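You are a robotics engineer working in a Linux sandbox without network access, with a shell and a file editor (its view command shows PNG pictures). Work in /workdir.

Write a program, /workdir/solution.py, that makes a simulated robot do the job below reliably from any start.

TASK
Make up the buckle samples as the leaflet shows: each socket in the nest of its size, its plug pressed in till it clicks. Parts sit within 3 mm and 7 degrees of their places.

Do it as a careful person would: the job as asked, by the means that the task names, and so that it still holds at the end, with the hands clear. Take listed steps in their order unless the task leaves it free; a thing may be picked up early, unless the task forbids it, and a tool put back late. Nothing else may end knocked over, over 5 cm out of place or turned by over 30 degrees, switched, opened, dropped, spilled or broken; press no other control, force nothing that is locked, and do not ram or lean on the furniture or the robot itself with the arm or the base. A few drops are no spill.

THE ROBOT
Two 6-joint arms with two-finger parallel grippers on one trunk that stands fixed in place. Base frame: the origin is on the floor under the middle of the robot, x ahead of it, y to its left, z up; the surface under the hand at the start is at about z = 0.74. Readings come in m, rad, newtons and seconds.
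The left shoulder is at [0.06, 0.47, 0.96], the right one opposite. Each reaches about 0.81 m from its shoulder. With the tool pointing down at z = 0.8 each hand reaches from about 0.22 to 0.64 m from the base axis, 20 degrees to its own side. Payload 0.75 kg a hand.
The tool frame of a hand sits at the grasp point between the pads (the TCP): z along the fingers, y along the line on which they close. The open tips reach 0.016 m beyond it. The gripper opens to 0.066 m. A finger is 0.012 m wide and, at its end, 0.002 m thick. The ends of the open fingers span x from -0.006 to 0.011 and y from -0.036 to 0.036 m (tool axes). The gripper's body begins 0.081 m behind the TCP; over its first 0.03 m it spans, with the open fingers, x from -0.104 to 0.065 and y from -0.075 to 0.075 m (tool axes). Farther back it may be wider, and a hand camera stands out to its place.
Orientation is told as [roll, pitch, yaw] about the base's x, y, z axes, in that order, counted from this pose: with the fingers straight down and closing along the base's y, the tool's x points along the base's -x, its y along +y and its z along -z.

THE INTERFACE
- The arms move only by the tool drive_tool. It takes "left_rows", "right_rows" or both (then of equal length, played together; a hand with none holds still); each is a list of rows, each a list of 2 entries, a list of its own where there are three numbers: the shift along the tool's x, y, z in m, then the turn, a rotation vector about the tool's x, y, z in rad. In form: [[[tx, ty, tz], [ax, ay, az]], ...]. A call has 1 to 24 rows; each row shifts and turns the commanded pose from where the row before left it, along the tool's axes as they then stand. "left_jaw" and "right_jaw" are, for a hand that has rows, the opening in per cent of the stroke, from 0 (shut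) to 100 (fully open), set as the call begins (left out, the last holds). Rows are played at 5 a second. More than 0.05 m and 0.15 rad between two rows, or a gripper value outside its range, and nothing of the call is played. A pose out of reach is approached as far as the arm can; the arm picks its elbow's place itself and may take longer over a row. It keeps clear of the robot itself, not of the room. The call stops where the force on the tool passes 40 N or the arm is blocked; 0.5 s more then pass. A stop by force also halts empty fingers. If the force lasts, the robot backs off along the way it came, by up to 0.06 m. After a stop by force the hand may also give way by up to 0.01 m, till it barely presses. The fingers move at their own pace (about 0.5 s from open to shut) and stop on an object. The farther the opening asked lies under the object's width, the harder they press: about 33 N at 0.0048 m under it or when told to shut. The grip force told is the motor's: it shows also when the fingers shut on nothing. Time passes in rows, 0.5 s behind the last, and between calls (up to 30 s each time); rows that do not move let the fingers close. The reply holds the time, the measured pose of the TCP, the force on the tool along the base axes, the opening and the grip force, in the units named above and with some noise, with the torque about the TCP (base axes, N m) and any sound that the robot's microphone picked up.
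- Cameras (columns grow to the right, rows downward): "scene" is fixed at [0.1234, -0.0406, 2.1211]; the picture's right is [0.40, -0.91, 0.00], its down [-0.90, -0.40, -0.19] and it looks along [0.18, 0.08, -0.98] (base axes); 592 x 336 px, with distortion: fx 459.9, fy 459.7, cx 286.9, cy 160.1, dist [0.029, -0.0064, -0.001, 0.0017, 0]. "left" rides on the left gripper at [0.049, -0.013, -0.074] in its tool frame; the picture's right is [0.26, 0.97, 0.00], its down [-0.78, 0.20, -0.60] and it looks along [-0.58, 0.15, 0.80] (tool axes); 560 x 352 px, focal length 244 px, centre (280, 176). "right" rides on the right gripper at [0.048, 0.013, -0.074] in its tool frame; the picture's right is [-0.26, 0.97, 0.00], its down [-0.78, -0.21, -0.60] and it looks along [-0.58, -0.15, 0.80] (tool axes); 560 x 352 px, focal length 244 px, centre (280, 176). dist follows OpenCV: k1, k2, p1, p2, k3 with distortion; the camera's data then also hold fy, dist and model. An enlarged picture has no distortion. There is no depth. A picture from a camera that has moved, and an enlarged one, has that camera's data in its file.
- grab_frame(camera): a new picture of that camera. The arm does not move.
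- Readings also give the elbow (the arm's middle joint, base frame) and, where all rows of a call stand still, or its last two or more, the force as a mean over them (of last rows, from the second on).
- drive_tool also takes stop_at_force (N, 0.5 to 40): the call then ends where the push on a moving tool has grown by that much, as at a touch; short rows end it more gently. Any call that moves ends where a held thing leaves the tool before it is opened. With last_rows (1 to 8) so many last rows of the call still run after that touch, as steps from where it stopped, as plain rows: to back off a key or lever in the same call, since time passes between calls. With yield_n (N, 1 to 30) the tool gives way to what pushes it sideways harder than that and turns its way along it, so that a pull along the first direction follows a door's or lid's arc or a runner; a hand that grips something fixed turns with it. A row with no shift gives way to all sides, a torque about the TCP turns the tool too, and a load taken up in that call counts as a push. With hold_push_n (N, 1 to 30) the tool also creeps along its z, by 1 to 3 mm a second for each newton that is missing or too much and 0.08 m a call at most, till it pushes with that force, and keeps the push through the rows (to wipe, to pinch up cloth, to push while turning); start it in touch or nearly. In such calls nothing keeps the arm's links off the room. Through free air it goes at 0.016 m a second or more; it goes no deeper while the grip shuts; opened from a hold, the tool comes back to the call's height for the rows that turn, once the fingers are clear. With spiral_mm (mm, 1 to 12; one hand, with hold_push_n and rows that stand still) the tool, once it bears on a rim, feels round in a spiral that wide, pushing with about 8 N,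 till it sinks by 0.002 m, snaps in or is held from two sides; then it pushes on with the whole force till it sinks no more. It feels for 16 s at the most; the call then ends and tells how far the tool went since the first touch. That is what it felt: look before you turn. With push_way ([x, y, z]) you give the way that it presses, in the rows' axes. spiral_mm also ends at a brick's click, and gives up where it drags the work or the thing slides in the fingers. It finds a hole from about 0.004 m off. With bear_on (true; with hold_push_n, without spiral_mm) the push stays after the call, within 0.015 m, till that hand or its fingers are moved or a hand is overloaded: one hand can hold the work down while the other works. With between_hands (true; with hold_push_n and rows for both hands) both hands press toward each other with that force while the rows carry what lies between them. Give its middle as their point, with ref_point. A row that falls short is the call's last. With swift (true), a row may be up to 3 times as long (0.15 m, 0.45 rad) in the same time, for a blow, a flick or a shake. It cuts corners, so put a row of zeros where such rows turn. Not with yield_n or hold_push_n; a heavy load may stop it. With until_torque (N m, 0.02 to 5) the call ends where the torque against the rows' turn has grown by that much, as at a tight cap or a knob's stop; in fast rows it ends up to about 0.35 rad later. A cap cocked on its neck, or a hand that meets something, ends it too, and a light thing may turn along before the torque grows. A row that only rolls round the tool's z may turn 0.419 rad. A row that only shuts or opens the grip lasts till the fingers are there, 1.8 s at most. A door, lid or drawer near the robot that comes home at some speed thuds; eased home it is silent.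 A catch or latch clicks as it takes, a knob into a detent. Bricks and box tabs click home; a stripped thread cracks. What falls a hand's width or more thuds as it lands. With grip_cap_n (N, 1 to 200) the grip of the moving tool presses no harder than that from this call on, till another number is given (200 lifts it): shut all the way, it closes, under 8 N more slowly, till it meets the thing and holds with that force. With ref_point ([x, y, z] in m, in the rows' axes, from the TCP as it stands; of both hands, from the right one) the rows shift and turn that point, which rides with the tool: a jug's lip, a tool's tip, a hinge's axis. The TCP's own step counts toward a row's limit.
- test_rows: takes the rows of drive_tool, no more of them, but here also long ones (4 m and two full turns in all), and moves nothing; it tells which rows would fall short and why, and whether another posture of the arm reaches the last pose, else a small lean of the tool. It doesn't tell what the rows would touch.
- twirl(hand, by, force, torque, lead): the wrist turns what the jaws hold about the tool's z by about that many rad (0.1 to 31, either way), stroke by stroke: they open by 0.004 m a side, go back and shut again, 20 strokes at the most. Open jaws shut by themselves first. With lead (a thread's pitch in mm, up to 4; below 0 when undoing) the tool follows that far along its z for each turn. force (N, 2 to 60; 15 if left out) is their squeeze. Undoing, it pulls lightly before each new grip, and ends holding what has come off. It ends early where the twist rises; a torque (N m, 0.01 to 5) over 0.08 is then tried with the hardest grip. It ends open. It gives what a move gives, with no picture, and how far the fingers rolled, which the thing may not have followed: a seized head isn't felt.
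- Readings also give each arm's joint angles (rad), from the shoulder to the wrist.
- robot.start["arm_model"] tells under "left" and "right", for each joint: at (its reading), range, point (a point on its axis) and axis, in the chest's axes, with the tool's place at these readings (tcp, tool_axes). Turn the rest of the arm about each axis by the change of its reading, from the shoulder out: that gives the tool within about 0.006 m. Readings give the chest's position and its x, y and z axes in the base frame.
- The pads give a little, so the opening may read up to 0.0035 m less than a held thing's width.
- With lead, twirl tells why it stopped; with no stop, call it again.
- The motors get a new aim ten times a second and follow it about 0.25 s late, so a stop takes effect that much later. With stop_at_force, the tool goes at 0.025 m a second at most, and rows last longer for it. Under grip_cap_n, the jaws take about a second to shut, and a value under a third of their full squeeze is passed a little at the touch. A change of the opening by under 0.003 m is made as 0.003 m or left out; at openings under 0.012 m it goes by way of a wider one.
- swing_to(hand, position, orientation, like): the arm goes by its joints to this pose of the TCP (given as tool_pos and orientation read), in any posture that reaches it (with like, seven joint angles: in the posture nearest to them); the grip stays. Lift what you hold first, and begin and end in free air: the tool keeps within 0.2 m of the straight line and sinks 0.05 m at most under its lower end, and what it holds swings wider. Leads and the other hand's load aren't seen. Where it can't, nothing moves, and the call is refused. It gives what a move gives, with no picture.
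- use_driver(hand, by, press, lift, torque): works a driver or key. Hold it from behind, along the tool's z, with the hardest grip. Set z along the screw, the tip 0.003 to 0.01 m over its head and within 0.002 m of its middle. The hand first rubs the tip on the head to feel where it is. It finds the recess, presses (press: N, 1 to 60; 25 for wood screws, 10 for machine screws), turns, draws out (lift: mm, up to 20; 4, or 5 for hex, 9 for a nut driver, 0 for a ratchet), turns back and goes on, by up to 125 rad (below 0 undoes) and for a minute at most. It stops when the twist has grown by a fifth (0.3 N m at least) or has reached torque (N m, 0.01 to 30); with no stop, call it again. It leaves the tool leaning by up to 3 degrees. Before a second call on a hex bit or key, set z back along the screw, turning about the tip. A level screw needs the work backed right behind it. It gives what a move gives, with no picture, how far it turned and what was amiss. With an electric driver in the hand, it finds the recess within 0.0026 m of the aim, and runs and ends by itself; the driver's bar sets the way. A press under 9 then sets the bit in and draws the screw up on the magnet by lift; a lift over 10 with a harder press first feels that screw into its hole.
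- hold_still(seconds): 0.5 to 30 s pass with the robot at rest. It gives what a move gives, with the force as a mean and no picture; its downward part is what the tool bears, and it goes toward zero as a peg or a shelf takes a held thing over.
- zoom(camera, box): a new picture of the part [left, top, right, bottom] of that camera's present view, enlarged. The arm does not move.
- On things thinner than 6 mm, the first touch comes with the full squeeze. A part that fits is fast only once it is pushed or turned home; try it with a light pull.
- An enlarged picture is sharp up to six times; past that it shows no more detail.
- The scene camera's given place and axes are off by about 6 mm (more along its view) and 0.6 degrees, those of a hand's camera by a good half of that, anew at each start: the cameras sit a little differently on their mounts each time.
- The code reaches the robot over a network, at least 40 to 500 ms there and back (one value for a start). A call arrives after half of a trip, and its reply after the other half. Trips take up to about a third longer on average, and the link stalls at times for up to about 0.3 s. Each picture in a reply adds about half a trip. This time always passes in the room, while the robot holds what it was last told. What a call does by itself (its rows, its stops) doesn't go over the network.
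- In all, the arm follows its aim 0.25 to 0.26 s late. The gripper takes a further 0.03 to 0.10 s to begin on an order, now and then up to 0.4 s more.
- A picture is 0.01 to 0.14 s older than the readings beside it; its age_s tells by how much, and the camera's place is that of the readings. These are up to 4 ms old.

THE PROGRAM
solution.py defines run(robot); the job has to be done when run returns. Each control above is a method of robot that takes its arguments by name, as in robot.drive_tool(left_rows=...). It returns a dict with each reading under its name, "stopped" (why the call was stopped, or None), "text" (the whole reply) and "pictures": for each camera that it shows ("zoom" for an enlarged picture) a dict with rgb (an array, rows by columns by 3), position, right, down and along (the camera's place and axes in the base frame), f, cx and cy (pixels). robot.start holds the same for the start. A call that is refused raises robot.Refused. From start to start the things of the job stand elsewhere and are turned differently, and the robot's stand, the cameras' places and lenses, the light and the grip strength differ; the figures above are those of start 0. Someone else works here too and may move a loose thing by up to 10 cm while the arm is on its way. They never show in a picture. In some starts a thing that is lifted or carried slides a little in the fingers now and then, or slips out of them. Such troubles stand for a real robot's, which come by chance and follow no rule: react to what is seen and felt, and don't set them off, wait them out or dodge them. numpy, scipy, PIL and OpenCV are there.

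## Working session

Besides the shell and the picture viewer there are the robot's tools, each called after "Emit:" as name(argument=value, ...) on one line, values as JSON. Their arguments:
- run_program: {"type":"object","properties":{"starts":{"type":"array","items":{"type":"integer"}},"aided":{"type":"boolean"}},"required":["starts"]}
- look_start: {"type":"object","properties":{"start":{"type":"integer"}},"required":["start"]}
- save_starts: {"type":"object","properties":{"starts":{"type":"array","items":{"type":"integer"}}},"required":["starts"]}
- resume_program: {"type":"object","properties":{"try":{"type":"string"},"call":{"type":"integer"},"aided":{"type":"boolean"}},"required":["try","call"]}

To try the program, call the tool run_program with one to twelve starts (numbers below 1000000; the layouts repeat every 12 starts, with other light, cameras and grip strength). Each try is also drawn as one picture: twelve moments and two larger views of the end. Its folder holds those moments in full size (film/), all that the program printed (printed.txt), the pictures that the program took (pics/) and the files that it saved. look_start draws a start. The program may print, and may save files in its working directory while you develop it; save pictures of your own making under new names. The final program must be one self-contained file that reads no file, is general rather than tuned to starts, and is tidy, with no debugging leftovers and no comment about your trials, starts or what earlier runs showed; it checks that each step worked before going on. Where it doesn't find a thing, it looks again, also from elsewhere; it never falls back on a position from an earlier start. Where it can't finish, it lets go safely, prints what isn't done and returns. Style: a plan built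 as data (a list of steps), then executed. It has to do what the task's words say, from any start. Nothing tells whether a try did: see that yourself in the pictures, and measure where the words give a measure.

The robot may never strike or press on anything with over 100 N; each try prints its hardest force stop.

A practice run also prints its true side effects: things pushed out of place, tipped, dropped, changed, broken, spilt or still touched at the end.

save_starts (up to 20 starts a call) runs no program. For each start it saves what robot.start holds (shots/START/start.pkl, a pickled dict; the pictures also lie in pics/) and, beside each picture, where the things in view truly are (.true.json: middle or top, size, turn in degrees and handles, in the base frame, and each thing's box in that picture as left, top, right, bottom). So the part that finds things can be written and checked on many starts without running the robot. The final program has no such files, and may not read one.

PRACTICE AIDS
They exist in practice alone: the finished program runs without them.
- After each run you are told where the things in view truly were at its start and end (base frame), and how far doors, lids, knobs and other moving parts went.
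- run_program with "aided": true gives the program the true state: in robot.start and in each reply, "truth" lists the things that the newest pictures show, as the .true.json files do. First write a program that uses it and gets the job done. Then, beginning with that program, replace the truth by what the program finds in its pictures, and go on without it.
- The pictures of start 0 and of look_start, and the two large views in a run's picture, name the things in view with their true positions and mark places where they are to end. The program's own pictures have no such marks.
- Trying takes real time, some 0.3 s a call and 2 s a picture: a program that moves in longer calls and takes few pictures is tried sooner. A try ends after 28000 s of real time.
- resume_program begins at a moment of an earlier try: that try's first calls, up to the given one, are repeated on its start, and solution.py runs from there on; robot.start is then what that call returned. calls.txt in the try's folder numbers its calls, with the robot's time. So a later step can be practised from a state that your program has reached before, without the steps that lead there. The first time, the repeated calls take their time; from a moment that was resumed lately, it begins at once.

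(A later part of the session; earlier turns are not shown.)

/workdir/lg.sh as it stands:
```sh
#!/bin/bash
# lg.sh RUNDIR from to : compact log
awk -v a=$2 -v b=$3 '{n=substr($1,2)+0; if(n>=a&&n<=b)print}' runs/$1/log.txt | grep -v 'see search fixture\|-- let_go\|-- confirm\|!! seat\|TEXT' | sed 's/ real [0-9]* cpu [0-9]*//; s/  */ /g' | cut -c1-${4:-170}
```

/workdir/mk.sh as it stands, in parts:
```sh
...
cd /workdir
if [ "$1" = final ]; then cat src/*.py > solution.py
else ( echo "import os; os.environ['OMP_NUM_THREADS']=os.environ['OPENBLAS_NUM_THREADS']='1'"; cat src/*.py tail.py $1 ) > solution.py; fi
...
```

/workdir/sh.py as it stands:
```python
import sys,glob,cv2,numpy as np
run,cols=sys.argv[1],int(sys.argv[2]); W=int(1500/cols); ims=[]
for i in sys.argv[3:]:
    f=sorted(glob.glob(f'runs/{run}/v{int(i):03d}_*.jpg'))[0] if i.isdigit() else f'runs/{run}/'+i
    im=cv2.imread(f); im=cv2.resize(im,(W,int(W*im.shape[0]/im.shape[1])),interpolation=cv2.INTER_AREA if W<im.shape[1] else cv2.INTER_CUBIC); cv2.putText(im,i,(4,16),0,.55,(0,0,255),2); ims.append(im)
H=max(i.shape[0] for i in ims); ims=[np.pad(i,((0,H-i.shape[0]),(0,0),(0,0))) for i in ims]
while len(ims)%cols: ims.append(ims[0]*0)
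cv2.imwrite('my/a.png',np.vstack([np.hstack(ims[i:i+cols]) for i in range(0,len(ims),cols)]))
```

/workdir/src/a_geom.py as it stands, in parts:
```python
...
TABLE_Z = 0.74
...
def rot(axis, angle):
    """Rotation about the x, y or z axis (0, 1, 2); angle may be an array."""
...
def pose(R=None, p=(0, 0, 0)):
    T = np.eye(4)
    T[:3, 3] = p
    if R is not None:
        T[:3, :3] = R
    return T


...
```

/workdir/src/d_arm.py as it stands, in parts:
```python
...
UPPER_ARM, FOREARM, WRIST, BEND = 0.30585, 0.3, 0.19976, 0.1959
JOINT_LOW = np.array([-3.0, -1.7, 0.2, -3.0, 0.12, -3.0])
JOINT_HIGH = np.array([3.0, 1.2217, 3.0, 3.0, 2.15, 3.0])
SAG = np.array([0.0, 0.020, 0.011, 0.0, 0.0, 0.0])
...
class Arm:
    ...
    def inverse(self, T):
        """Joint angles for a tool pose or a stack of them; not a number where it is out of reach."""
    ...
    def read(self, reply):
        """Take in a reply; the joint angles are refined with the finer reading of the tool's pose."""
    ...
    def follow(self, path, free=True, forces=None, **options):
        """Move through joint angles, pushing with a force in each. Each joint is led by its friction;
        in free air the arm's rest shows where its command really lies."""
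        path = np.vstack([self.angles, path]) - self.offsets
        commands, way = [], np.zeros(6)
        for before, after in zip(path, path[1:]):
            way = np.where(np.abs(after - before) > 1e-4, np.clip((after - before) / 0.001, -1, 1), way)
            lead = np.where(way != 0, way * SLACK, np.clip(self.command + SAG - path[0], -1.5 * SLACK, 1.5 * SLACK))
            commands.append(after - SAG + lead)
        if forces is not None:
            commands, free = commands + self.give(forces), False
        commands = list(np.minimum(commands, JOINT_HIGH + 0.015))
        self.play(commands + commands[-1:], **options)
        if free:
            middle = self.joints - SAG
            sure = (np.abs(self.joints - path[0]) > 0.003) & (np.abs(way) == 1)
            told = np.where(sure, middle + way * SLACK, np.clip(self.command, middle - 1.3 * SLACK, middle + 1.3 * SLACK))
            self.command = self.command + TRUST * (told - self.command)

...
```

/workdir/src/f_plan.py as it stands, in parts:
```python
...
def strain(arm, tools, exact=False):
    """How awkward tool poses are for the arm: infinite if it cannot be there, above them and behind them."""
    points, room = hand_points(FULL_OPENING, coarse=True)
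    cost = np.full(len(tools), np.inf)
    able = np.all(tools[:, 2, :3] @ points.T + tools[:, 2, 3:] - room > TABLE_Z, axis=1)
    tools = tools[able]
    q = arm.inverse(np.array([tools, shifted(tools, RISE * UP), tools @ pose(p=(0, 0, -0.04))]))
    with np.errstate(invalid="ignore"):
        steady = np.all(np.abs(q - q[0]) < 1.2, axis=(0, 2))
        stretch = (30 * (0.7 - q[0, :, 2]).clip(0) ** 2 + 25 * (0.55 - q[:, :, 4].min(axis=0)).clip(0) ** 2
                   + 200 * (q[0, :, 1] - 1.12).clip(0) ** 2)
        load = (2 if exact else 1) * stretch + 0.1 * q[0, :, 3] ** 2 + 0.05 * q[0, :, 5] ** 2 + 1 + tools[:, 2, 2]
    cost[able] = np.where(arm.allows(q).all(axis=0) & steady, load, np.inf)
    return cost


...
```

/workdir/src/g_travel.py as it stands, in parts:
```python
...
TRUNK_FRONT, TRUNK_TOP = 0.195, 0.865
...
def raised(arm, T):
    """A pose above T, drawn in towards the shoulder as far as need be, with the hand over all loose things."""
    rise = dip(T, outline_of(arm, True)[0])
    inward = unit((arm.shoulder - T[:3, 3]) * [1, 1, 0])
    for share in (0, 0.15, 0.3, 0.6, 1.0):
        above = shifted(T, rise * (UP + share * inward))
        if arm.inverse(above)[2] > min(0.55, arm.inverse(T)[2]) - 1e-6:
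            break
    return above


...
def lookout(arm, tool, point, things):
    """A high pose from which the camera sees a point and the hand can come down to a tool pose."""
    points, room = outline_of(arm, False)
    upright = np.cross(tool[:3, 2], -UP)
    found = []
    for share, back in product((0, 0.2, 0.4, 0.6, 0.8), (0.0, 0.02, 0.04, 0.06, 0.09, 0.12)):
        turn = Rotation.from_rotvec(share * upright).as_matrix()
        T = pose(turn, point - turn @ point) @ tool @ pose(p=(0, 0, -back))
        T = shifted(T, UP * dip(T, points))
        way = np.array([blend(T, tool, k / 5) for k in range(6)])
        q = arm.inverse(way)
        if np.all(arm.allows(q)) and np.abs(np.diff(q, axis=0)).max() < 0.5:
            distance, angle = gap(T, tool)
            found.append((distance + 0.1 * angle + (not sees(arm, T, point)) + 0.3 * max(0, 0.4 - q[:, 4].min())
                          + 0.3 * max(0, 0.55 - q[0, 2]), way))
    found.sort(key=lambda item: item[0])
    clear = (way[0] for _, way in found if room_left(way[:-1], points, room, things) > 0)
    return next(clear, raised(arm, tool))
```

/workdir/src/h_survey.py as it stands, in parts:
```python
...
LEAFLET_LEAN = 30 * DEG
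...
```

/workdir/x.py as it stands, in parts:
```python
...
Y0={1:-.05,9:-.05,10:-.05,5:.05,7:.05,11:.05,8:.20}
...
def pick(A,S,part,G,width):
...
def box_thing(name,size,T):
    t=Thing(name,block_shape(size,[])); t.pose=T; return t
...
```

```bash
cd /workdir && ./lg.sh 023_start6 904 964 140 | grep  'PICK\|TRUE\|forced\|!!'; echo; ./lg.sh 023_start10 500 905 140 | grep  'PICK\|TRUE\|forced\|!!\|held search' | head -64
```

```text
c904 !! insert Setback the black plug did not go home
c913 TRUE black plug [ 0.382 -0.161 0.747] 15.0 tilt 90
c927 PICK black plug right E skew0 op+6 [50 lo q 1.13 0.96 -0.57 1.73 2.49] [40 hi q 0.73 1.44 -0.88 0.65 -1.69] c2.5 t0.2 at [ 0.375 -0.156
c953 TRUE black socket [ 0.544 -0.117 0.777] 90.0 tilt 5
c953 forced [ 2. 0. -3.] miss [ -2.1 -3.4 -10.3] read [2.0, 1.8, 2.6] 
c954 TRUE black socket [ 0.542 -0.116 0.776] 90.0 tilt 0
c954 forced [-0. -0. -4.] miss [ -0.6 0.6 -34.9] read [-5.4, -5.3, 8.0] 
c955 forced [ -0. -0. -10.] miss [ -0.1 -1.3 -35.2] read [-4.3, -2.7, 13.3] 
c956 forced [ -0. -0. -15.] miss [ 0.2 -0.8 -36.2] read [-3.5, -1.6, 16.2] CLICK
c958 TRUE black plug [ 0.542 -0.116 0.796] -90.0 tilt 0

c500 PICK black socket right F skew0 op+12 [25 lo q 1.05 0.79 -0.28 0.94 0.68] [25 lo q 0.80 1.26 0.49 0.95 -1.40] c0.9 t0.1 at [ 0.624 -0.1
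c510 TRUE black socket [ 0.628 -0.128 0.766] 4.0 tilt 4
c512 v145 see_held search black socket 0.73 334 [0.4 0.4 -0.3 | -3.4 0.2 -3.3]
c524 forced [-2. 0. -3.] miss [ 0.1 -1.8 -1.2] read [-5.9, -4.7, 10.4] 
c529 forced [-2. 0. -3.] miss [ 0.3 -2.1 -0.8] read [-4.0, -3.4, 10.0] 
c534 forced [-2. 0. -3.] miss [-0.3 0.7 -0.3] read [-3.8, -2.6, 11.4] 
c541 forced [-2. 0. -3.] miss [ 1.3 -1.5 -0.9] read [-2.1, -2.8, 12.0] 
c547 forced [-2. 0. -3.] miss [ 1.6 -1.2 -0.6] read [-7.0, -4.8, 10.1] 
c553 forced [-2. 0. -3.] miss [-0.5 -1.6 -0.7] read [4.5, 0.0, 9.7] 
c560 forced [-2. 0. -3.] miss [ 0.8 0.2 -0.6] read [2.2, -0.6, 10.3] 
c567 forced [-2. 0. -3.] miss [ 1.3 -3.5 -0.8] read [-6.6, -4.3, 12.1] 
c572 forced [-2. 0. -3.] miss [ 2.4 0.5 -0.7] read [0.1, -2.6, 12.3] 
c578 forced [-2. 0. -3.] miss [ 0.3 -0.4 -1.2] read [-3.1, -3.7, 11.4] 
c579 !! insert Setback the black socket did not go in
c587 TRUE black socket [0.343 0.048 0.766] 62.0 tilt 0
c599 PICK black socket right F skew0 op+12 [0 lo q 1.09 0.65 0.00 1.40 0.00] [0 hi q 0.94 0.91 -0.00 1.29 -1.00] c0.6 t0.1 at [0.343 0.044 0
c608 TRUE black socket [0.341 0.05 0.766] 62.0 tilt 4
c610 v172 see_held search black socket 0.60 334 [0.1 0.0 0.1 | -3.0 -0.0 -3.6]
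c610 v173 see_held search black socket 0.65 325 [0.3 0.2 -3.1 | -3.2 0.7 -2.9]
c614 v175 see_held search black socket 0.67 308 [0.0 0.6 -0.2 | -0.2 -0.1 0.6]
c622 forced [-2. 0. -3.] miss [ 1.1 0.2 -1.3] read [3.3, 0.3, 11.4] 
c625 v180 see_held search black socket 0.66 309 [0.0 0.9 0.1 | 1.2 -0.3 0.4]
c629 forced [-2. 0. -3.] miss [-0.4 0.4 -1.4] read [0.1, -1.0, 13.4] 
c632 v183 see_held search black socket 0.71 310 [-0.2 1.0 0.6 | 1.9 0.1 0.1]
c637 forced [-2. 0. -3.] miss [ 0.6 1.3 -1.4] read [4.9, 2.1, 13.2] 
c645 forced [-2. 0. -3.] miss [ 0.7 -0.4 -1.1] read [-2.4, -3.3, 12.5] 
c651 forced [-2. 0. -3.] miss [ 1.6 0.8 -1.2] read [2.9, -0.2, 13.5] 
c657 forced [-2. 0. -3.] miss [-0.8 -0.4 -0.6] read [2.7, 0.5, 11.6] 
c665 forced [-2. 0. -3.] miss [ 1.1 1.4 -0.8] read [5.7, 2.6, 13.8] 
c671 forced [-2. 0. -3.] miss [ 0.5 -2.7 -1.7] read [-4.5, -4.0, 7.2] 
c679 forced [-2. 0. -3.] miss [ 0.8 1.7 -0.8] read [2.4, -0.4, 10.7] 
c686 forced [-2. 0. -3.] miss [-0.9 -2.5 -1.3] read [0.6, -1.1, 10.5] 
c687 !! insert Setback the black socket did not go in
c695 TRUE black socket [ 0.343 -0.116 0.766] 19.0 tilt 0
c707 PICK black socket right F skew0 op+12 [0 hi q 0.58 1.65 -0.00 0.91 0.65] [0 hi q 0.94 0.91 -0.00 1.29 -1.00] c1.5 t0.2 at [ 0.34 -0.119
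c714 TRUE black socket [ 0.342 -0.114 0.766] 19.0 tilt 3
c716 v203 see_held search black socket 0.59 335 [0.1 0.1 0.0 | -2.7 -0.2 -3.8]
c716 v204 see_held search black socket 0.66 315 [0.1 0.7 0.0 | -2.9 -0.1 -2.6]
c720 v206 see_held search black socket 0.65 321 [-0.0 0.7 -0.1 | -0.2 -0.0 0.7]
c723 v209 see_held search black socket 0.71 295 [-0.2 0.6 0.1 | -0.4 -0.4 1.0]
c726 forced [-2. 0. -3.] miss [ 1.3 -1. -0.9] read [0.8, -1.2, 11.6] 
c729 v212 see_held search black socket 0.67 314 [-0.2 0.8 0.3 | 1.1 0.2 0.7]
c732 forced [-2. 0. -3.] miss [ 0.7 -0.2 -1.2] read [-0.4, -2.7, 13.2] 
c735 v215 see_held search black socket 0.68 310 [0.0 0.9 0.1 | 1.2 -0.2 1.0]
c738 forced [-2. 0. -3.] miss [ 0.8 0.3 -0.8] read [1.2, -0.2, 12.9] 
c741 v218 see_held search black socket 0.71 308 [0.0 0.6 -0.0 | 0.5 -0.1 1.1]
c746 forced [-2. 0. -3.] miss [ 0.3 -2. -0.8] read [-6.6, -5.8, 12.0] 
c749 v221 see_held search black socket 0.70 218 [6.8 0.8 -6.5 | -0.2 -9.2 3.1]
c754 forced [-2. 0. -3.] miss [ 1.9 -0.8 -0.9] read [-7.8, -6.5, 10.7] 
c757 v224 see_held search black socket 0.73 308 [-0.1 0.5 0.2 | 1.1 0.3 0.9]
c760 forced [-2. 0. -3.] miss [-1. -0.5 -0.8] read [0.6, -1.1, 11.3] 
c766 forced [-2. 0. -3.] miss [ 0.6 3. -1.1] read [-8.8, -5.8, 11.3] 
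c772 forced [-2. 0. -3.] miss [ 1.2 -3.4 -2.1] read [5.8, 2.8, 13.3] 
c775 v231 see_held search black socket 0.70 218 [6.8 0.3 -6.9 | -1.2 -8.8 2.4]
c777 forced [-2. 0. -3.] miss [ 1.3 2.8 -0.8] read [-5.5, -5.7, 10.9] 
c785 forced [-2. 0. -3.] miss [-0.3 -2.4 -1.4] read [2.9, 0.1, 10.7] 
c786 !! insert Setback the black socket did not go in
c794 TRUE black socket [0.34 0.045 0.766] 108.0 tilt 0
c807 PICK black socket right F skew0 op+12 [40 lo q 0.81 1.39 0.92 0.76 -1.65] [40 lo q 0.80 1.37 0.87 0.91 -1.76] c1.7 t0.2 at [0.34 0.041 
c815 TRUE black socket [0.338 0.045 0.766] 108.0 tilt 3
c817 v239 see_held search black socket 0.65 342 [-0.1 0.6 0.0 | -2.2 -0.1 -4.2]
c817 v240 see_held search black socket 0.70 313 [-0.2 0.8 0.1 | -2.4 -0.1 -3.9]
c827 forced [ 2. -0. -3.] miss [ 1.2 -2.4 -2.3] read [-9.3, -3.6, 10.7] 
c830 v246 see_held search black socket 0.80 284 [0.1 1.4 -0.0 | 2.5 0.3 1.6]
```

```bash
cd /workdir && cat > st1.py <<'E'
import sys,glob,re
for f in sorted(sum([glob.glob(f'runs/{r}*/log.txt') for r in sys.argv[1:]],[])):
    L=open(f).read().split('\n'); pick=None; out=[]
    for i,l in enumerate(L):
        if 'PICK' in l: pick=l.split()
        if 'jaws 0.0' in l and pick and pick[5]=='F':
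            w=l.split()[4]; n=[x for x in L[i:i+4] if 'see_held' in x]
            if n: out.append('%s%s %s %s w%s r(%s)'%(pick[2][:3],pick[3][0],pick[4][0],pick[8]+pick[9],w,n[0].split('|')[1].strip(' ]')))
    print(f.split('/')[1][4:],'; '.join(out))
E
python3 st1.py 023; python3 sh.py 023_start10 3 144 145 147 172 175 180
```

```text
start1 reds r [45lo w10.1, r(0.3 -0.2 0.6); blus r [35lo w10.6, r(0.9 -0.1 -0.1); gres r [20lo w11.1, r(-0.3 -0.1 -0.2); blas r [0lo w12.1, r(1.1 0.1 0.1); blap r [25lo w12.1, r(-0.8 -0.1 0.1)
start10 gres r [10lo w11.0, r(-1.2 -0.3 -4.4); blas r [25lo w12.2, r(-3.4 0.2 -3.3); blas r [0lo w12.2, r(-3.0 -0.0 -3.6); blas r [0hi w12.2, r(-2.7 -0.2 -3.8); blas r [40lo w12.2, r(-2.2 -0.1 -4.2); blap r [5hi w12.2, r(-2.6 0.6 -4.3)
start11 reds l [0hi w10.1, r(0.3 0.4 0.1); blus l [15lo w10.8, r(1.2 0.2 -0.1); grep r [40lo w11.2, r(-1.1 -0.3 0.1); blas l [5hi w12.2, r(-0.2 -0.1 0.0); blas l [20hi w12.2, r(-0.6 -2.0 0.8); blas l [25hi w12.2, r(-0.9 -0.1 0.1); blas r [20lo w12.2, r(-0.6 0.5 -0.0)
start2 whis l [30lo w9.6, r(-0.2 -0.5 0.4); reds l [15lo w10.0, r(-0.1 0.3 0.2); blup r [50hi w10.6, r(0.0 0.7 0.3); gres l [35hi w11.2, r(0.8 2.3 -0.0); gres r [30lo w11.0, r(-1.1 -0.3 -0.3); blas l [5hi w12.0, r(-1.2 -0.2 -0.0); blas r [10lo w12.0, r(0.8 0.1 -0.1); blap r [10lo w12.0, r(0.0 0.0 -0.1)
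start3 reds l [20lo w10.1, r(-1.0 0.0 0.3); gres r [25lo w11.0, r(-0.5 0.1 0.1); blas l [25lo w12.1, r(-0.3 0.1 0.4); blas r [5lo w12.1, r(0.1 -0.0 -0.0); blap r [5lo w12.1, r(0.6 -0.3 0.0)
start5 reds l [45lo w10.1, r(-0.2 -5.4 0.4); reds l [5lo w9.9, r(-0.2 -0.0 0.1); blus l [20lo w10.7, r(0.9 0.3 0.1); gres l [35lo w11.0, r(-0.9 -0.2 0.5); blas l [0hi w12.2, r(-0.8 -0.2 0.0); blas l [40hi w12.2, r(-0.9 5.2 0.2); blas l [40lo w12.2, r(-0.6 0.1 0.3); blas l [30hi w11.9, r(-0.8 -2.9 0.2); blas l [40hi w11.9, r(0.6 0.4 0.3); blas r [20lo w12.2, r(1.2 0.0 0.2); blap r [30lo w12.2, r(0.5 -0.1 0.1)
start6 whis l [15lo w9.6, r(0.7 0.2 -0.5); reds l [35lo w10.2, r(-0.7 0.2 -0.1); blus l [25lo w10.5, r(0.6 -0.2 0.1); gres r [25lo w11.2, r(-0.8 -0.1 -0.2); blas r [30lo w12.1, r(0.2 -0.1 -0.1)
start7 blus l [20hi w10.6, r(-0.3 -0.1 -0.3); grep r [45hi w11.2, r(0.3 0.4 0.2); blas r [25lo w12.2, r(-0.2 -0.3 0.3); blap r [25lo w12.2, r(-1.2 -0.2 -0.1)
```

View /workdir/my/a.png

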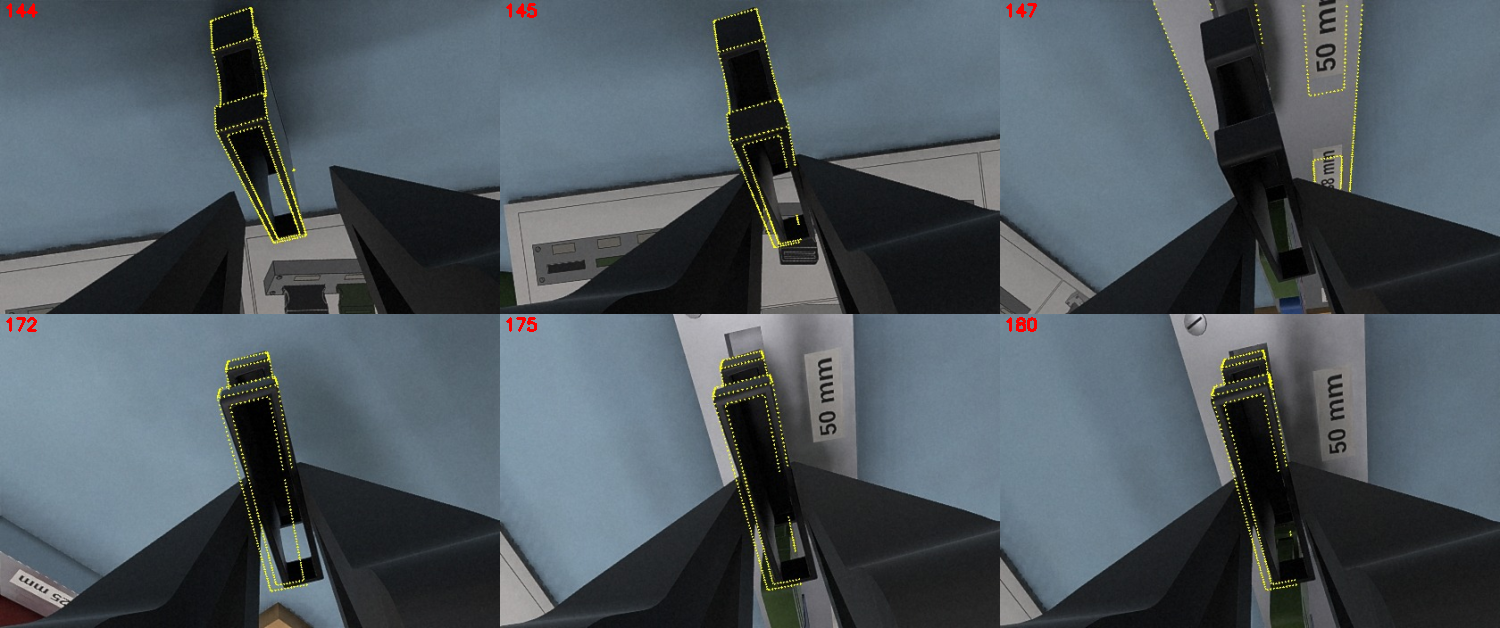

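```bash
cd /workdir && grep -H 'calibrate_mount\|offsets' runs/02[13]_start*/log.txt | sed 's/runs.//; s/.log.txt//; s/  */ /g; s/calibrate_mount search//' | cut -c1-150 | grep -v offsets; python3 sh.py 023_start10 2 2 6
```

```text
021_start1:c13 v2  fingers 0.97 87 [0.7 -2.6 -7.1 | 0.0 -0.0 -0.1]
021_start1:c22 v6  fingers 0.99 101 [3.6 -2.9 3.6 | 0.2 -0.0 -0.2]
021_start4:c12 v2  fingers 0.99 97 [-0.1 4.3 -1.5 | -0.1 -0.1 0.1]
021_start4:c23 v6  fingers 0.98 102 [1.1 0.4 2.9 | 0.1 0.1 -0.3]
021_start5:c11 v2  fingers 0.96 104 [-2.9 1.0 4.1 | 0.0 0.0 -0.0]
021_start5:c22 v6  fingers 0.97 97 [0.6 2.9 -0.2 | 0.2 -0.0 -0.3]
021_start9:c11 v2  fingers 0.99 105 [-4.5 -1.6 4.8 | -0.0 -0.0 0.2]
021_start9:c20 v6  fingers 0.98 106 [-2.2 0.0 6.0 | -0.1 0.0 0.0]
023_start1:c13 v2  fingers 0.97 87 [0.7 -2.6 -7.1 | 0.0 -0.0 -0.1]
023_start1:c22 v6  fingers 0.99 101 [3.6 -2.9 3.6 | 0.2 -0.0 -0.2]
023_start10:c12 v2  fingers 0.95 98 [-1.9 1.2 -0.4 | 0.1 -0.0 -0.0]
023_start10:c21 v6  fingers 0.67 94 [0.4 4.6 -1.1 | -0.2 0.0 0.2]
023_start11:c11 v2  fingers 0.95 102 [-0.5 3.4 3.2 | -0.1 -0.1 0.2]
023_start11:c23 v6  fingers 0.98 90 [3.5 1.3 -5.5 | 0.1 0.1 -0.3]
023_start2:c11 v2  fingers 0.99 101 [-2.6 -1.8 1.9 | 0.2 -0.0 -0.1]
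023_start2:c22 v6  fingers 0.98 100 [2.9 4.8 3.5 | 0.0 -0.0 -0.2]
023_start3:c15 v2  fingers 0.98 96 [-1.7 3.1 -1.6 | -0.0 0.0 -0.0]
023_start3:c26 v6  fingers 0.98 99 [-0.1 0.3 0.4 | -0.1 0.1 0.0]
023_start5:c11 v2  fingers 0.98 104 [-2.9 1.0 4.2 | 0.0 0.1 -0.0]
023_start5:c22 v6  fingers 0.97 97 [0.6 2.9 -0.2 | 0.2 -0.0 -0.3]
023_start6:c12 v2  fingers 0.99 102 [0.9 0.3 3.0 | 0.2 0.1 -0.1]
023_start6:c23 v6  fingers 0.62 95 [5.7 -0.6 -3.0 | 0.2 0.0 -0.2]
023_start7:c12 v2  fingers 0.98 95 [1.3 -1.0 -1.6 | 0.1 0.0 0.2]
023_start7:c23 v6  fingers 0.97 105 [-3.7 -1.8 5.7 | -0.1 0.0 0.1]
```

View /workdir/my/a.png

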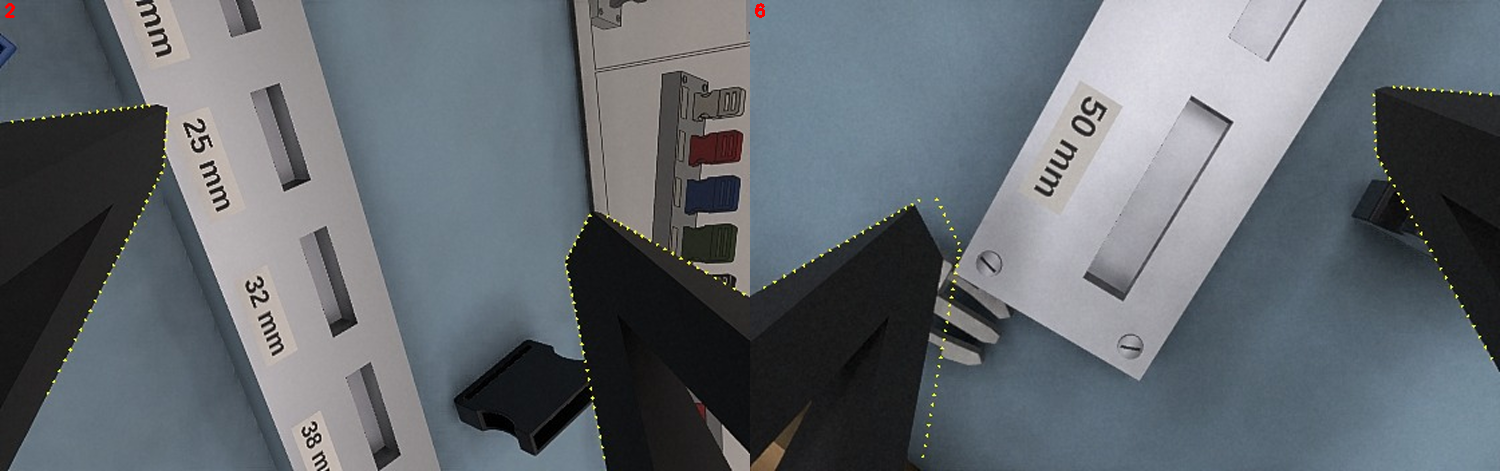

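```bash
cd /workdir && ./lg.sh 023_start5 28 50 140; ./lg.sh 023_start5 440 720 150 | grep 'PICK\|TRUE\|!!'; echo; ./lg.sh 023_start7 60 150 150 | grep -v 'home_in T\|^c[0-9]* --'
```

```text
c32 offsets [[-16.0, 4.0, 0.0, 50.0, 6.0, -20.0], [-22.0, -7.0, -14.0, 77.0, 30.0, 38.0]] [0.5316 0.053 0.751 ]
c32 -- seat white socket
c39 v10 stock t5.7 missing []
c39 PICK white socket left E skew0 op+12 [15 lo q 1.01 0.86 -0.01 1.01 0.03] [15 lo q 0.77 1.30 0.19 0.86 -0.70] c0.1 t0.1 at [ 0.444 -0.023
c39 -- take
c42 v11 see search white socket 0.78 327 [-1.0 0.2 -1.4 | 0.0 -0.0 3.8]
c44 v12 see search white socket 0.74 332 [-0.0 0.2 0.4 | -0.1 -0.2 0.1]
c45 home_in True [0.8 -0.5 -0.1 | 0.0 0.1 0.2]
c49 home_in False [2.7 -0.3 3.2 | -0.0 0.5 0.1]
c49 !! take Setback the left hand did not get round the white socket
c49 -- recover
c50 jaws 50.0 -> 49.9, 0 N
c442 TRUE green socket [0.542 0.008 0.774] 90.0 tilt 0
c456 PICK green plug right E skew0 op+12 [40 hi q 0.63 1.74 -1.14 0.50 -1.43] [40 hi q 1.12 0.67 -0.67 1.01 -1.92] c1.0 t0.1 at [ 0.515 -0.17 0.777] u
c481 TRUE green socket [0.54 0.006 0.775] 90.0 tilt 7
c482 TRUE green socket [0.542 0.007 0.774] 90.0 tilt 2
c487 TRUE green plug [0.542 0.007 0.793] -90.0 tilt 0
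c501 PICK black socket left F skew0 op+12 [0 hi q 0.33 2.12 -0.00 0.70 -0.39] fetch c2.9 t0.3 at [0.286 0.213 0.766] up 2
c517 TRUE black socket [0.302 0.116 0.766] -90.0 tilt 0
c528 PICK black socket left F skew0 op+12 [40 hi q 0.46 2.25 -1.68 0.52 -0.71] fetch c4.0 t0.3 at [0.3 0.116 0.77 ] up 0
c549 TRUE black socket [ 0.384 -0.046 0.77 ] 59.0 tilt 90
c561 PICK black socket left F skew0 op+12 [40 lo q 1.01 1.02 -0.79 1.08 1.72] fetch c3.7 t0.3 at [ 0.383 -0.044 0.77 ] up 0
c570 TRUE black socket [ 0.384 -0.046 0.77 ] 31.0 tilt 90
c579 TRUE black socket [0.341 0.118 0.766] 75.0 tilt 0
c591 PICK black socket left F skew0 op+12 [30 hi q 0.53 1.95 -0.88 0.64 -1.25] fetch c3.9 t0.3 at [0.339 0.118 0.77 ] up 0
c611 TRUE black socket [ 0.345 -0.045 0.77 ] -134.0 tilt 90
c625 PICK black socket left F skew0 op+12 [40 hi q 1.05 0.96 -0.75 1.22 -1.30] fetch c3.8 t0.3 at [ 0.344 -0.043 0.77 ] up 0
c637 TRUE black socket [ 0.346 -0.047 0.77 ] -172.0 tilt 90
c647 TRUE black socket [ 0.384 -0.043 0.766] 60.0 tilt 0
c659 PICK black socket right F skew0 op+12 [20 lo q 0.65 1.57 0.09 0.58 -0.21] [20 lo q 1.08 0.68 0.31 1.20 -1.05] c0.5 t0.1 at [ 0.383 -0.04 0.766] u
c684 TRUE black socket [ 0.542 -0.065 0.776] 90.0 tilt 0
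c698 PICK black plug right F skew0 op+12 [30 lo q 1.08 0.72 0.53 1.21 -1.39] [30 lo q 0.96 0.89 0.51 1.06 -1.21] c0.8 t0.1 at [ 0.61 -0.17 0.774] up 2

c62 forced [-2. 0. -3.] miss [ 0.6 -0.9 -9. ] read [6.3, -1.7, 3.5] 
c63 forced [-0. -0. -4.] miss [ 0.6 -0.9 -12.9] read [-8.6, 3.4, 6.6] 
c64 forced [ -0. -0. -10.] miss [ 0.4 -1.2 -12.9] read [-11.9, 6.9, 14.4] 
c66 TRUE white socket [0.542 0.181 0.77 ] 90.0 tilt 0
c66 jaws 37.4 -> 37.4, 0 N
c69 v21 see search white socket 0.69 215 [0.1 -0.6 -0.9 | 0.2 0.1 -0.1]
c80 v22 stock t5.0 missing []
c80 PICK white plug right Z skew20 op+11 [40 lo q 1.18 0.77 0.45 0.58 -0.68] fetch c12.9 t0.4 at [ 0.637 -0.055 0.745] up 1
c83 v23 see search white plug 0.75 536 [2.2 -1.2 2.6 | -0.0 -0.1 0.1]
c85 v24 see search white plug 0.75 497 [-0.5 0.2 -0.2 | -0.1 -0.1 0.1]
c89 TRUE white plug [ 0.639 -0.056 0.746] 70.0 tilt 90
c89 jaws 0.0 -> 47.4, 33 N
c91 v25 see_held search white plug 0.72 442 [1.0 0.0 0.6 | 0.2 -3.5 -0.4]
c94 STOPPED stopped in row 4 (right hand): the held thing left the tool; the commanded pose is now the measured one
c94 !! set_down Setback the right arm was stopped: stopped in row 4 (right hand): the held thing left the tool; the commanded pose is now the measured
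c95 TRUE white plug [0.218 0.288 0.745] -164.0 tilt 90
c95 jaws 8.0 -> 8.0, 0 N
c107 v26 stock t5.6 missing []
c107 PICK white plug left Z skew0 op+12 [30 hi q 0.46 2.26 -0.47 0.87 -0.38] fetch c7.4 t1.5 at [0.225 0.291 0.745] up 1
c109 v27 see search white plug 0.76 537 [-1.9 -0.5 -0.6 | -0.1 0.2 -0.1]
c111 v28 see search white plug 0.73 463 [-0.1 -0.1 0.5 | -0.4 -0.1 -0.2]
c114 jaws 0.0 -> 46.1, 33 N
c116 v29 see_held search white plug 0.70 408 [-0.0 -0.1 0.1 | -0.7 0.1 -0.0]
c120 v30 see_held fit white plug 0.71 419 [-0.1 -0.0 0.0 | -0.1 0.0 -0.2]
c123 TRUE white plug [0.335 0.197 0.745] 166.0 tilt 90
c123 jaws 60.1 -> 59.8, 0 N
c135 v31 stock t5.0 missing []
c135 PICK white plug left E skew0 op+12 [40 hi q 0.85 1.48 0.48 1.37 0.55] [50 lo q 0.65 1.75 1.55 0.52 -2.06] c1.1 t0.1 at [0.341 0.2 0.745] up 1
c137 v32 see search white plug 0.85 467 [-0.2 0.5 1.1 | -0.2 -0.1 -0.0]
c139 v33 see search white plug 0.81 477 [0.4 0.3 0.8 | -0.4 -0.1 0.1]
c143 home_in False [-0.5 -0.2 0.3 | 0.0 0.1 0.2]
c145 jaws 0.0 -> 28.8, 33 N
c147 v34 see_held search white plug 0.75 442 [0.1 -0.5 0.2 | -0.1 0.2 -0.2]
```

```bash
cd /workdir && cat p1.py; sed -n 1,200p x.py | cut -c1-220 | head -90
```

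```text
from x import *
import sys,types
for st in map(int,sys.argv[1:]):
    D=pickle.load(open(f'runs/005_start{st}/data.pkl','rb')); rb=types.SimpleNamespace(start=pickle.load(open(f'shots/{st}/start.pkl','rb')))
    P=from_truth(D['truth']); F=fixture_at(Y0.get(st,0)); fu=furniture(st); arms=[Arm(rb,h) for h in HANDS]
    things=list(P.values())+[F]+fu; t0=time.time(); start={n:p.pose for n,p in P.items()}
    for c,k in product(WEBBING,('socket','plug')):
        part=P[c+' '+k]; g=goal_of(F.pose,part); pl=Planner(arms,part,g,things); p=pl.pick()
        if p.cost>2: print(st,c,k,tell(pl,p))
        if p.cost>7:
            now={n:q.pose for n,q in P.items()}
            for n,q in P.items(): q.pose=start[n]
            pl=Planner(arms,part,g,things); print('     early:',tell(pl,pl.pick()))
            for n,q in P.items(): q.pose=now[n]
        part.pose=g
    print(st,'time %.0f'%(time.time()-t0))
# experiment helpers
from dev import *
import kin,time
def rest_at(self,T,shift_mm,turn_deg,height=None,tilt_deg=0.1):
    axis=np.argmax(np.abs(T[2,:3])); level=Rotation.from_rotvec(np.cross(T[:3,axis]*np.sign(T[2,axis]),UP)).as_matrix()@T[:3,:3]
    self.pose=pose(level,(T[0,3],T[1,3],TABLE_Z+self.shape.size[axis]/2 if height is None else height)); self.doubt=level_doubt(self.pose,shift_mm,turn_deg,0.3,tilt_deg)
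Thing.rest_at=rest_at
def from_truth(truth):
    out={}
    for t in truth:
        w=t['name'].split()
        if len(w)==3 and w[1]=='buckle':
            th=Thing(w[0]+' '+w[2],(socket_shape if w[2]=='socket' else plug_shape)(w[0]))
            R=rot(2,t['yaw']*DEG)@rot(0,t['tilt']*DEG)
            th.rest_at(pose(R,t['centre']),2,2,height=t['centre'][2] if t['foot_top_z'][1]>0.8 else None,tilt_deg=1 if t['foot_top_z'][1]>0.8 else 0.1)
            out[th.name]=th
    return out
Y0={1:-.05,9:-.05,10:-.05,5:.05,7:.05,11:.05,8:.20}
def fixture_at(y0):
    F=Thing('fixture',fixture_shape()); F.rest_at(pose(rot(2,-90*DEG),(0.534,y0,0)),5,1,tilt_deg=0.03); return F
def edge_grasp(part,alpha,flip,depth=3):
    z=np.array([0,np.sin(alpha),-np.cos(alpha)]); y=np.array([1.,0,0])*flip; R=np.c_[np.cross(y,z),y,z]
    c=np.array([0,0,part.shape.size[2]/2-(4.65 if 'socket' in part.name else 12.5)*MM])
    return pose(R,c+z*depth*MM-R@np.array([2.9,0,16])*MM)
def face_grasp(part,beta,flip,down=10):
    z=np.array([np.sin(beta),0,-np.cos(beta)]); y=np.array([0,1.,0])*flip; R=np.c_[np.cross(y,z),y,z]
    c=np.array([0,0,part.shape.size[2]/2-down*MM])
    return pose(R,c+z*4*MM-R@np.array([2.9,0,16])*MM)
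def jmove(A,q):
    n=int(max(np.abs(q-A.angles).max()/0.1,gap(A.forward(q),A.tool)[0]/0.025))+2
    A.follow(A.angles+(q-A.angles)*((np.arange(n)+1)/n)[:,None])
def fmt(s): return '[%s | %s]'%(' '.join('%.2f'%v for v in s[:3]*1000),' '.join('%.2f'%v for v in s[3:]/DEG))
N=[0]
def save(view,items,covers,tag):
    N[0]+=1; cv2.imwrite('v%03d_%s.png'%(N[0],tag),overlay(view,items,covers)[:,:,::-1])
    pickle.dump((view.rgb,view.f,view.centre,view.T,[T for s,T in items]),open('v%03d_%s.pkl'%(N[0],tag),'wb'))
def covers_of(A):
    c=fingers_shape(A.opening/MM).solids
    return c+(placed(A.held.part.shape.solids,A.held.pose) if A.held else [])
def see(A,S,thing,box=None,extra=(),learn=True):
    ex=S.expect(A,thing); v=A.look(box if box is not None else picture_box(A,apply(ex[0],thing.shape.corners),0.012)); ex=S.expect(A,thing)
    cov=covers_of(A)+list(extra); f=search_pose(thing.shape,[v],ex[0],ex[2],cov)
    save(v,[(thing.shape,f.pose)],cov,thing.name.replace(' ','_'))
    if learn: S.learn(ex,f)
    print('see',thing.name,'%.2f'%f.score,f.count,'innov',fmt(pose_step(inv(ex[0])@f.pose)),'sd',fmt(np.sqrt(np.diag(f.cov))))
    return A.tool@f.pose
def see_held(A,doubt=None):
    g=A.held; v=A.look(picture_box(A,apply(g.pose,g.part.shape.corners),0.008)); cov=fingers_shape(A.opening/MM).solids
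    f=search_pose(g.part.shape,[v],g.pose,g.doubt if doubt is None else doubt,cov); save(v,[(g.part.shape,f.pose)],cov,'held')
    print('held %.2f'%f.score,f.count,'innov',fmt(pose_step(inv(g.pose)@f.pose)),'sd',fmt(np.sqrt(np.diag(f.cov))))
    A.held=Grip(g.part,f.pose,g.doubt)
def pick(A,S,part,G,width):
    pre=lambda T: T@G@pose(p=(0,0,-0.04))
    jmove(A,A.inverse(shifted(pre(part.pose),(0,0,0.06)))); A.set_jaws(0.066,1); A.glide(pre(part.pose))
    T=see(A,S,part); A.glide(T@G@pose(p=(0,0,-0.02)),**{A.hand+'_jaw':min(100,(width+0.016)/0.066*100)})
    T=see(A,S,part); A.glide(T@G,step=0.005); ok=A.home_in(T@G,pose(p=(0.003,0,0.016)),np.r_[[0.0012]*3,[0.02]*3])
    print('at grasp',ok,fmt(pose_step(inv(T@G)@A.tool))); t0=A.tool
    A.set_jaws(0,5); print('closed',A.opening,A.reply[A.hand+'_grasp_force'],fmt(pose_step(inv(t0)@A.tool)))
    A.held=Grip(part,inv(A.tool)@T,spread(1.2,3))
    A.glide(shifted(A.tool,(0,0,0.05))); see_held(A)
def nest_pose(F,colour,part):
    return F@pose(p=(nest_centres()[colour]*MM,NEST_LINE*MM,(FIXTURE_SIZE[2]/2-NEST_DEPTH)*MM+part.shape.size[2]/2))
def best(A,opts,poses):
    out=[]
    for tag,G in opts:
        for k,Ts in enumerate(poses):
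            q=[A.inverse(T@G) for T in Ts]
            if all(A.allows(a) and a[2]>0.45 and a[4]>0.3 for a in q): out.append((tag,k,G))
    return out
def box_thing(name,size,T):
    t=Thing(name,block_shape(size,[])); t.pose=T; return t
def furniture(st):
    out=[]; truth=json.load(open(f'/workdir/shots/{st%12}/pics/000_scene.true.json'))['things']
    for t in truth:
        if 'holder' in t['name']: out.append(box_thing(t['name'],np.array(t['size'])*1000,pose(rot(2,t['yaw']*DEG),t['centre'])))
        if 'leaflet' in t['name']: out.append(box_thing(t['name'],np.array(t['size'])*1000,pose(rot(2,t['yaw']*DEG),t['centre'])))
    return out
def goal_of(F,part):
    T=nest_pose(F,part.colour,part)
    if part.kind=='plug':
        T=T@pose(p=(0,0,-part.shape.size[2]+(32+0.4*WEBBING[part.colour]+HEAD)*MM))
    return T
def pd(arm,t):
    q=arm.inverse(t); return '[%d %s %.2f %.2f %.1f %.2f]'%(round(np.degrees(np.arccos(np.clip(-t[2,2],-1,1)))),'lo' if t[2,0]<0 else 'hi',q[1],q[2],q[3],q[4])
def tell(pl,p,T=None):
    if not p.arm: return 'NONE'
    T=pl.part.pose if T is None else T
    G=p.grasp.pose; ax=int(np.argmax(np.abs(G[:3,1]))); out='%s %s skew%d op+%d '%(p.arm.hand[0],'EFZ'[ax],round(np.degrees(np.arccos(min(1,abs(G[ax,1]))))),round((p.opening-p.grasp.width)*1000))+pd(p.arm,T@G)
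    if p.grasp.final: return out+pd(p.arm,pl.ending(p.arm,G,p.grasp.width)[1]@G)+' c%.1f'%p.cost
    c,U=pl.parking(p.arm,G,p.grasp.width)
```

```bash
cd /workdir && cat > ed.py <<'E'
def sub(f,a,b,n=1):
    f='/workdir/'+(f if '.' in f else [x for x in __import__('glob').glob('src/*.py',root_dir='/workdir') if x[4]==f][0])
    s=open(f).read(); assert a in s,(f,a); assert n==0 or s.count(a)==1,('many',a); open(f,'w').write(s.replace(a,b))
def between(f,a,b,new):
    f='/workdir/'+(f if '.' in f else [x for x in __import__('glob').glob('src/*.py',root_dir='/workdir') if x[4]==f][0])
    s=open(f).read(); i=s.index(a); j=s.index(b,i+1) if b else len(s); open(f,'w').write(s[:i]+new+s[j:])
E
python3 - <<'E'
from ed import *
sub('d','''JOINT_LOW = np.array([-3.0, -1.7, 0.2, -3.0, 0.12, -3.0])
JOINT_HIGH = np.array([3.0, 1.2217, 3.0, 3.0, 2.15, 3.0])''','''JOINT_LOW = np.array([-3.0, -1.7, 0.62, -3.0, 0.12, -3.0])
JOINT_HIGH = np.array([3.0, 1.135, 3.0, 3.0, 2.15, 3.0])
COMMAND_HIGH = np.array([3.05, 1.235, 3.05, 3.05, 2.19, 3.05])''')
sub('d','np.minimum(commands, JOINT_HIGH + 0.015)','np.minimum(commands, COMMAND_HIGH)')
sub('f','''(30 * (0.7 - q[0, :, 2]).clip(0) ** 2 + 25 * (0.55 - q[:, :, 4].min(axis=0)).clip(0) ** 2
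                   + 200 * (q[0, :, 1] - 1.12).clip(0) ** 2)''','''(20 * (0.85 - q[0, :, 2]).clip(0) ** 2 + 25 * (0.55 - q[:, :, 4].min(axis=0)).clip(0) ** 2
                   + 250 * (q[0, :, 1] - 1.07).clip(0) ** 2)''')
sub('g','> min(0.55, arm.inverse(T)[2])','> min(0.72, arm.inverse(T)[2])')
sub('g','0.3 * max(0, 0.55 - q[0, 2])','0.3 * max(0, 0.75 - q[0, 2])')
sub('x.py',"    return out\ndef goal_of","""    out.append(box_thing('trunk',(400,1200,300),pose(p=(TRUNK_FRONT-.2,0,TRUNK_TOP-.15))))
    out.append(box_thing('leaflet',(40,460,320),pose(rot(1,LEAFLET_LEAN),(0.715,Y0.get(st,0),TABLE_Z))@pose(p=(.02,0,.16))))
    return out
def goal_of""")
E
sed -i 's/if p.cost>2:/if p.cost>4.5:/' p1.py; (python3 p1.py 0 1 2 3 4 5 > /tmp/a.txt & python3 p1.py 6 7 8 9 10 11 > /tmp/b.txt; wait; cat /tmp/a.txt /tmp/b.txt | grep -v time)
```

```text
0 white plug NONE
     early: NONE
1 red socket r F skew0 op+12 [50 lo 1.11 0.90 0.8 0.44][50 lo 0.92 1.29 0.5 1.68] C6.8 at 0.30 -0.16 up => l E skew0 op+12 [35 lo 1.01 0.96 -0.4 0.66][35 lo 1.02 0.89 0.6 0.91] c1.2
1 red plug r Z skew0 op+12 [15 lo 0.94 1.11 -0.3 0.95][15 lo 0.59 1.83 0.3 0.88] C7.5 at 0.30 -0.16 flat => l E skew0 op+12 [50 lo 1.07 1.08 -1.2 0.66][40 hi 0.97 0.99 0.7 0.85] c1.1
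     early: r Z skew0 op+12 [15 lo 0.94 1.11 -0.3 0.95][15 lo 0.59 1.83 0.3 0.88] C7.5 at 0.30 -0.16 flat => l E skew0 op+12 [50 lo 1.07 1.08 -1.2 0.66][40 hi 0.97 0.99 0.7 0.85] c1.1
2 white plug r E skew0 op+12 [35 lo 1.11 0.87 -0.4 0.61][35 lo 0.98 1.14 0.7 0.69] C5.1 at 0.30 0.12 flat => l E skew0 op+12 [35 hi 1.05 1.01 0.1 1.68][55 lo 0.75 1.61 1.6 0.65] c1.1
2 green socket NONE
     early: l F skew10 op+12 [45 lo 1.13 0.79 0.6 0.56][45 lo 1.03 0.98 0.8 0.54] C8.2 at 0.38 -0.16 up => r E skew0 op+12 [30 hi 0.94 1.05 -0.1 1.67][30 hi 0.99 0.91 -0.5 0.94] c0.5
3 white plug NONE
     early: NONE
3 red plug r Z skew0 op+12 [5 hi 0.61 1.77 0.1 0.85][5 hi 0.61 1.75 0.1 0.84] C7.0 at 0.34 -0.16 flat => l E skew0 op+12 [40 lo 1.07 0.98 -0.7 0.56][50 hi 0.83 1.38 1.2 0.69] c0.9
4 white plug r Z skew0 op+12 [10 lo 0.91 1.15 -0.2 0.97][10 lo 0.64 1.70 -0.1 0.63] C7.1 at 0.38 -0.12 flat => l E skew0 op+12 [30 lo 1.02 1.01 0.0 0.58][60 hi 0.78 1.65 1.7 0.72] c1.0
     early: r Z skew0 op+12 [10 lo 0.91 1.15 -0.2 0.97][10 lo 0.64 1.70 -0.1 0.63] C7.1 at 0.38 -0.12 flat => l E skew0 op+12 [30 lo 1.02 1.01 0.0 0.58][60 hi 0.78 1.65 1.7 0.72] c1.0
4 red plug r E skew0 op+12 [15 hi 0.70 1.60 0.1 1.10][15 hi 0.76 1.48 0.3 1.01] C5.0 at 0.38 -0.12 flat => l E skew0 op+12 [35 lo 1.07 0.95 0.6 0.71][55 hi 0.85 1.41 1.4 0.72] c1.0
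5 red socket l F skew0 op+12 [50 lo 1.12 0.87 -0.3 0.29][50 lo 1.07 0.97 -0.9 1.29] C9.0 at 0.34 -0.04 up => l F skew0 op+12 [10 lo 1.01 0.85 -0.2 1.24][10 lo 0.99 0.86 -0.2 1.20] c0.5
     early: l F skew0 op+12 [50 lo 1.12 0.87 -0.3 0.29][50 lo 1.07 0.97 -0.9 1.29] C8.6 at 0.34 -0.04 up => l E skew0 op+12 [10 lo 0.90 1.06 0.1 1.02][10 lo 0.94 0.94 0.1 1.12] c0.1
5 blue plug r E skew0 op+12 [50 lo 0.93 1.21 -1.1 0.49][40 hi 1.02 1.11 -0.3 1.63] C5.5 at 0.34 -0.16 flat => l E skew0 op+12 [40 lo 1.07 0.99 -0.7 0.55][50 hi 0.85 1.34 1.2 0.71] c0.9
5 green socket l F skew0 op+12 [35 hi 1.10 0.79 -0.6 0.88][35 hi 1.04 0.91 0.2 1.75] C4.8 at 0.30 0.08 up => l E skew0 op+12 [45 hi 1.02 1.02 -0.5 1.70][45 hi 1.06 0.91 0.9 0.86] c1.4
6 blue plug NONE
     early: NONE
7 white plug r Z skew20 op+11 [45 lo 1.13 0.91 0.7 0.46][45 lo 1.06 1.05 0.9 0.59] C14.4 at 0.30 0.16 flat => l E skew0 op+12 [35 lo 0.69 1.75 -0.6 1.08][55 hi 0.68 1.79 1.8 0.61] c1.3
     early: r Z skew20 op+11 [45 lo 1.13 0.91 0.7 0.46][45 lo 0.92 1.36 0.8 1.21] C14.4 at 0.30 -0.04 flat => l E skew0 op+12 [35 lo 0.78 1.55 -0.9 0.59][55 hi 0.68 1.79 1.8 0.61] c1.2
7 blue plug r E skew0 op+12 [50 lo 0.78 1.52 -1.5 0.37][40 hi 1.08 0.98 0.8 0.71] C6.6 at 0.30 0.16 flat => l E skew0 op+12 [40 hi 1.00 1.14 0.2 1.67][50 lo 0.84 1.33 1.2 0.71] c0.9
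8 white plug l Z skew0 op+12 [50 lo 0.59 2.28 -2.6 0.63][50 lo 1.08 1.06 1.1 0.96] C10.1 at 0.42 -0.04 flat => l E skew0 op+12 [30 lo 0.94 1.18 -0.6 0.70][60 hi 0.56 2.18 2.5 0.70] c1.4
     early: l Z skew0 op+12 [50 lo 0.59 2.28 -2.6 0.63][50 lo 1.08 1.06 1.1 0.96] C10.1 at 0.42 -0.04 flat => l E skew0 op+12 [30 lo 0.94 1.18 -0.6 0.70][60 hi 0.56 2.18 2.5 0.70] c1.4
8 blue plug NONE
     early: NONE
8 black plug r E skew0 op+6 [40 hi 1.01 0.96 -0.4 0.54][50 lo 1.06 1.11 -0.9 1.23] C7.7 at 0.46 -0.08 flat => l E skew0 op+6 [35 lo 1.05 0.99 0.5 0.62][55 hi 0.82 1.44 1.4 0.71] c2.2
     early: r E skew0 op+6 [40 hi 1.01 0.96 -0.4 0.54][50 lo 1.03 1.17 -0.8 1.39] C7.6 at 0.42 -0.12 flat => l E skew0 op+6 [35 lo 1.05 0.98 0.3 0.54][55 hi 0.82 1.44 1.4 0.71] c2.1
11 blue plug r E skew0 op+12 [50 lo 0.98 1.09 -0.9 0.39][40 hi 1.02 1.11 -0.3 1.63] C6.1 at 0.34 -0.16 flat => l E skew0 op+12 [40 lo 1.07 0.99 -0.7 0.55][50 hi 0.85 1.34 1.2 0.71] c0.9
11 green socket l E skew20 op+10 [35 hi 1.12 0.73 0.3 0.74][35 hi 0.84 1.29 -0.0 1.62] C9.1 at 0.30 0.16 up => l E skew0 op+12 [50 hi 1.03 1.06 -0.2 1.90][50 hi 1.05 0.96 1.0 0.84] c1.2
     early: l E skew10 op+12 [45 hi 1.09 0.87 0.8 0.64][45 hi 1.07 0.90 -0.7 1.54] C6.4 at 0.30 0.00 up => l E skew0 op+12 [40 hi 0.94 1.14 -0.7 1.31][40 hi 1.07 0.83 0.7 0.91] c0.8
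```

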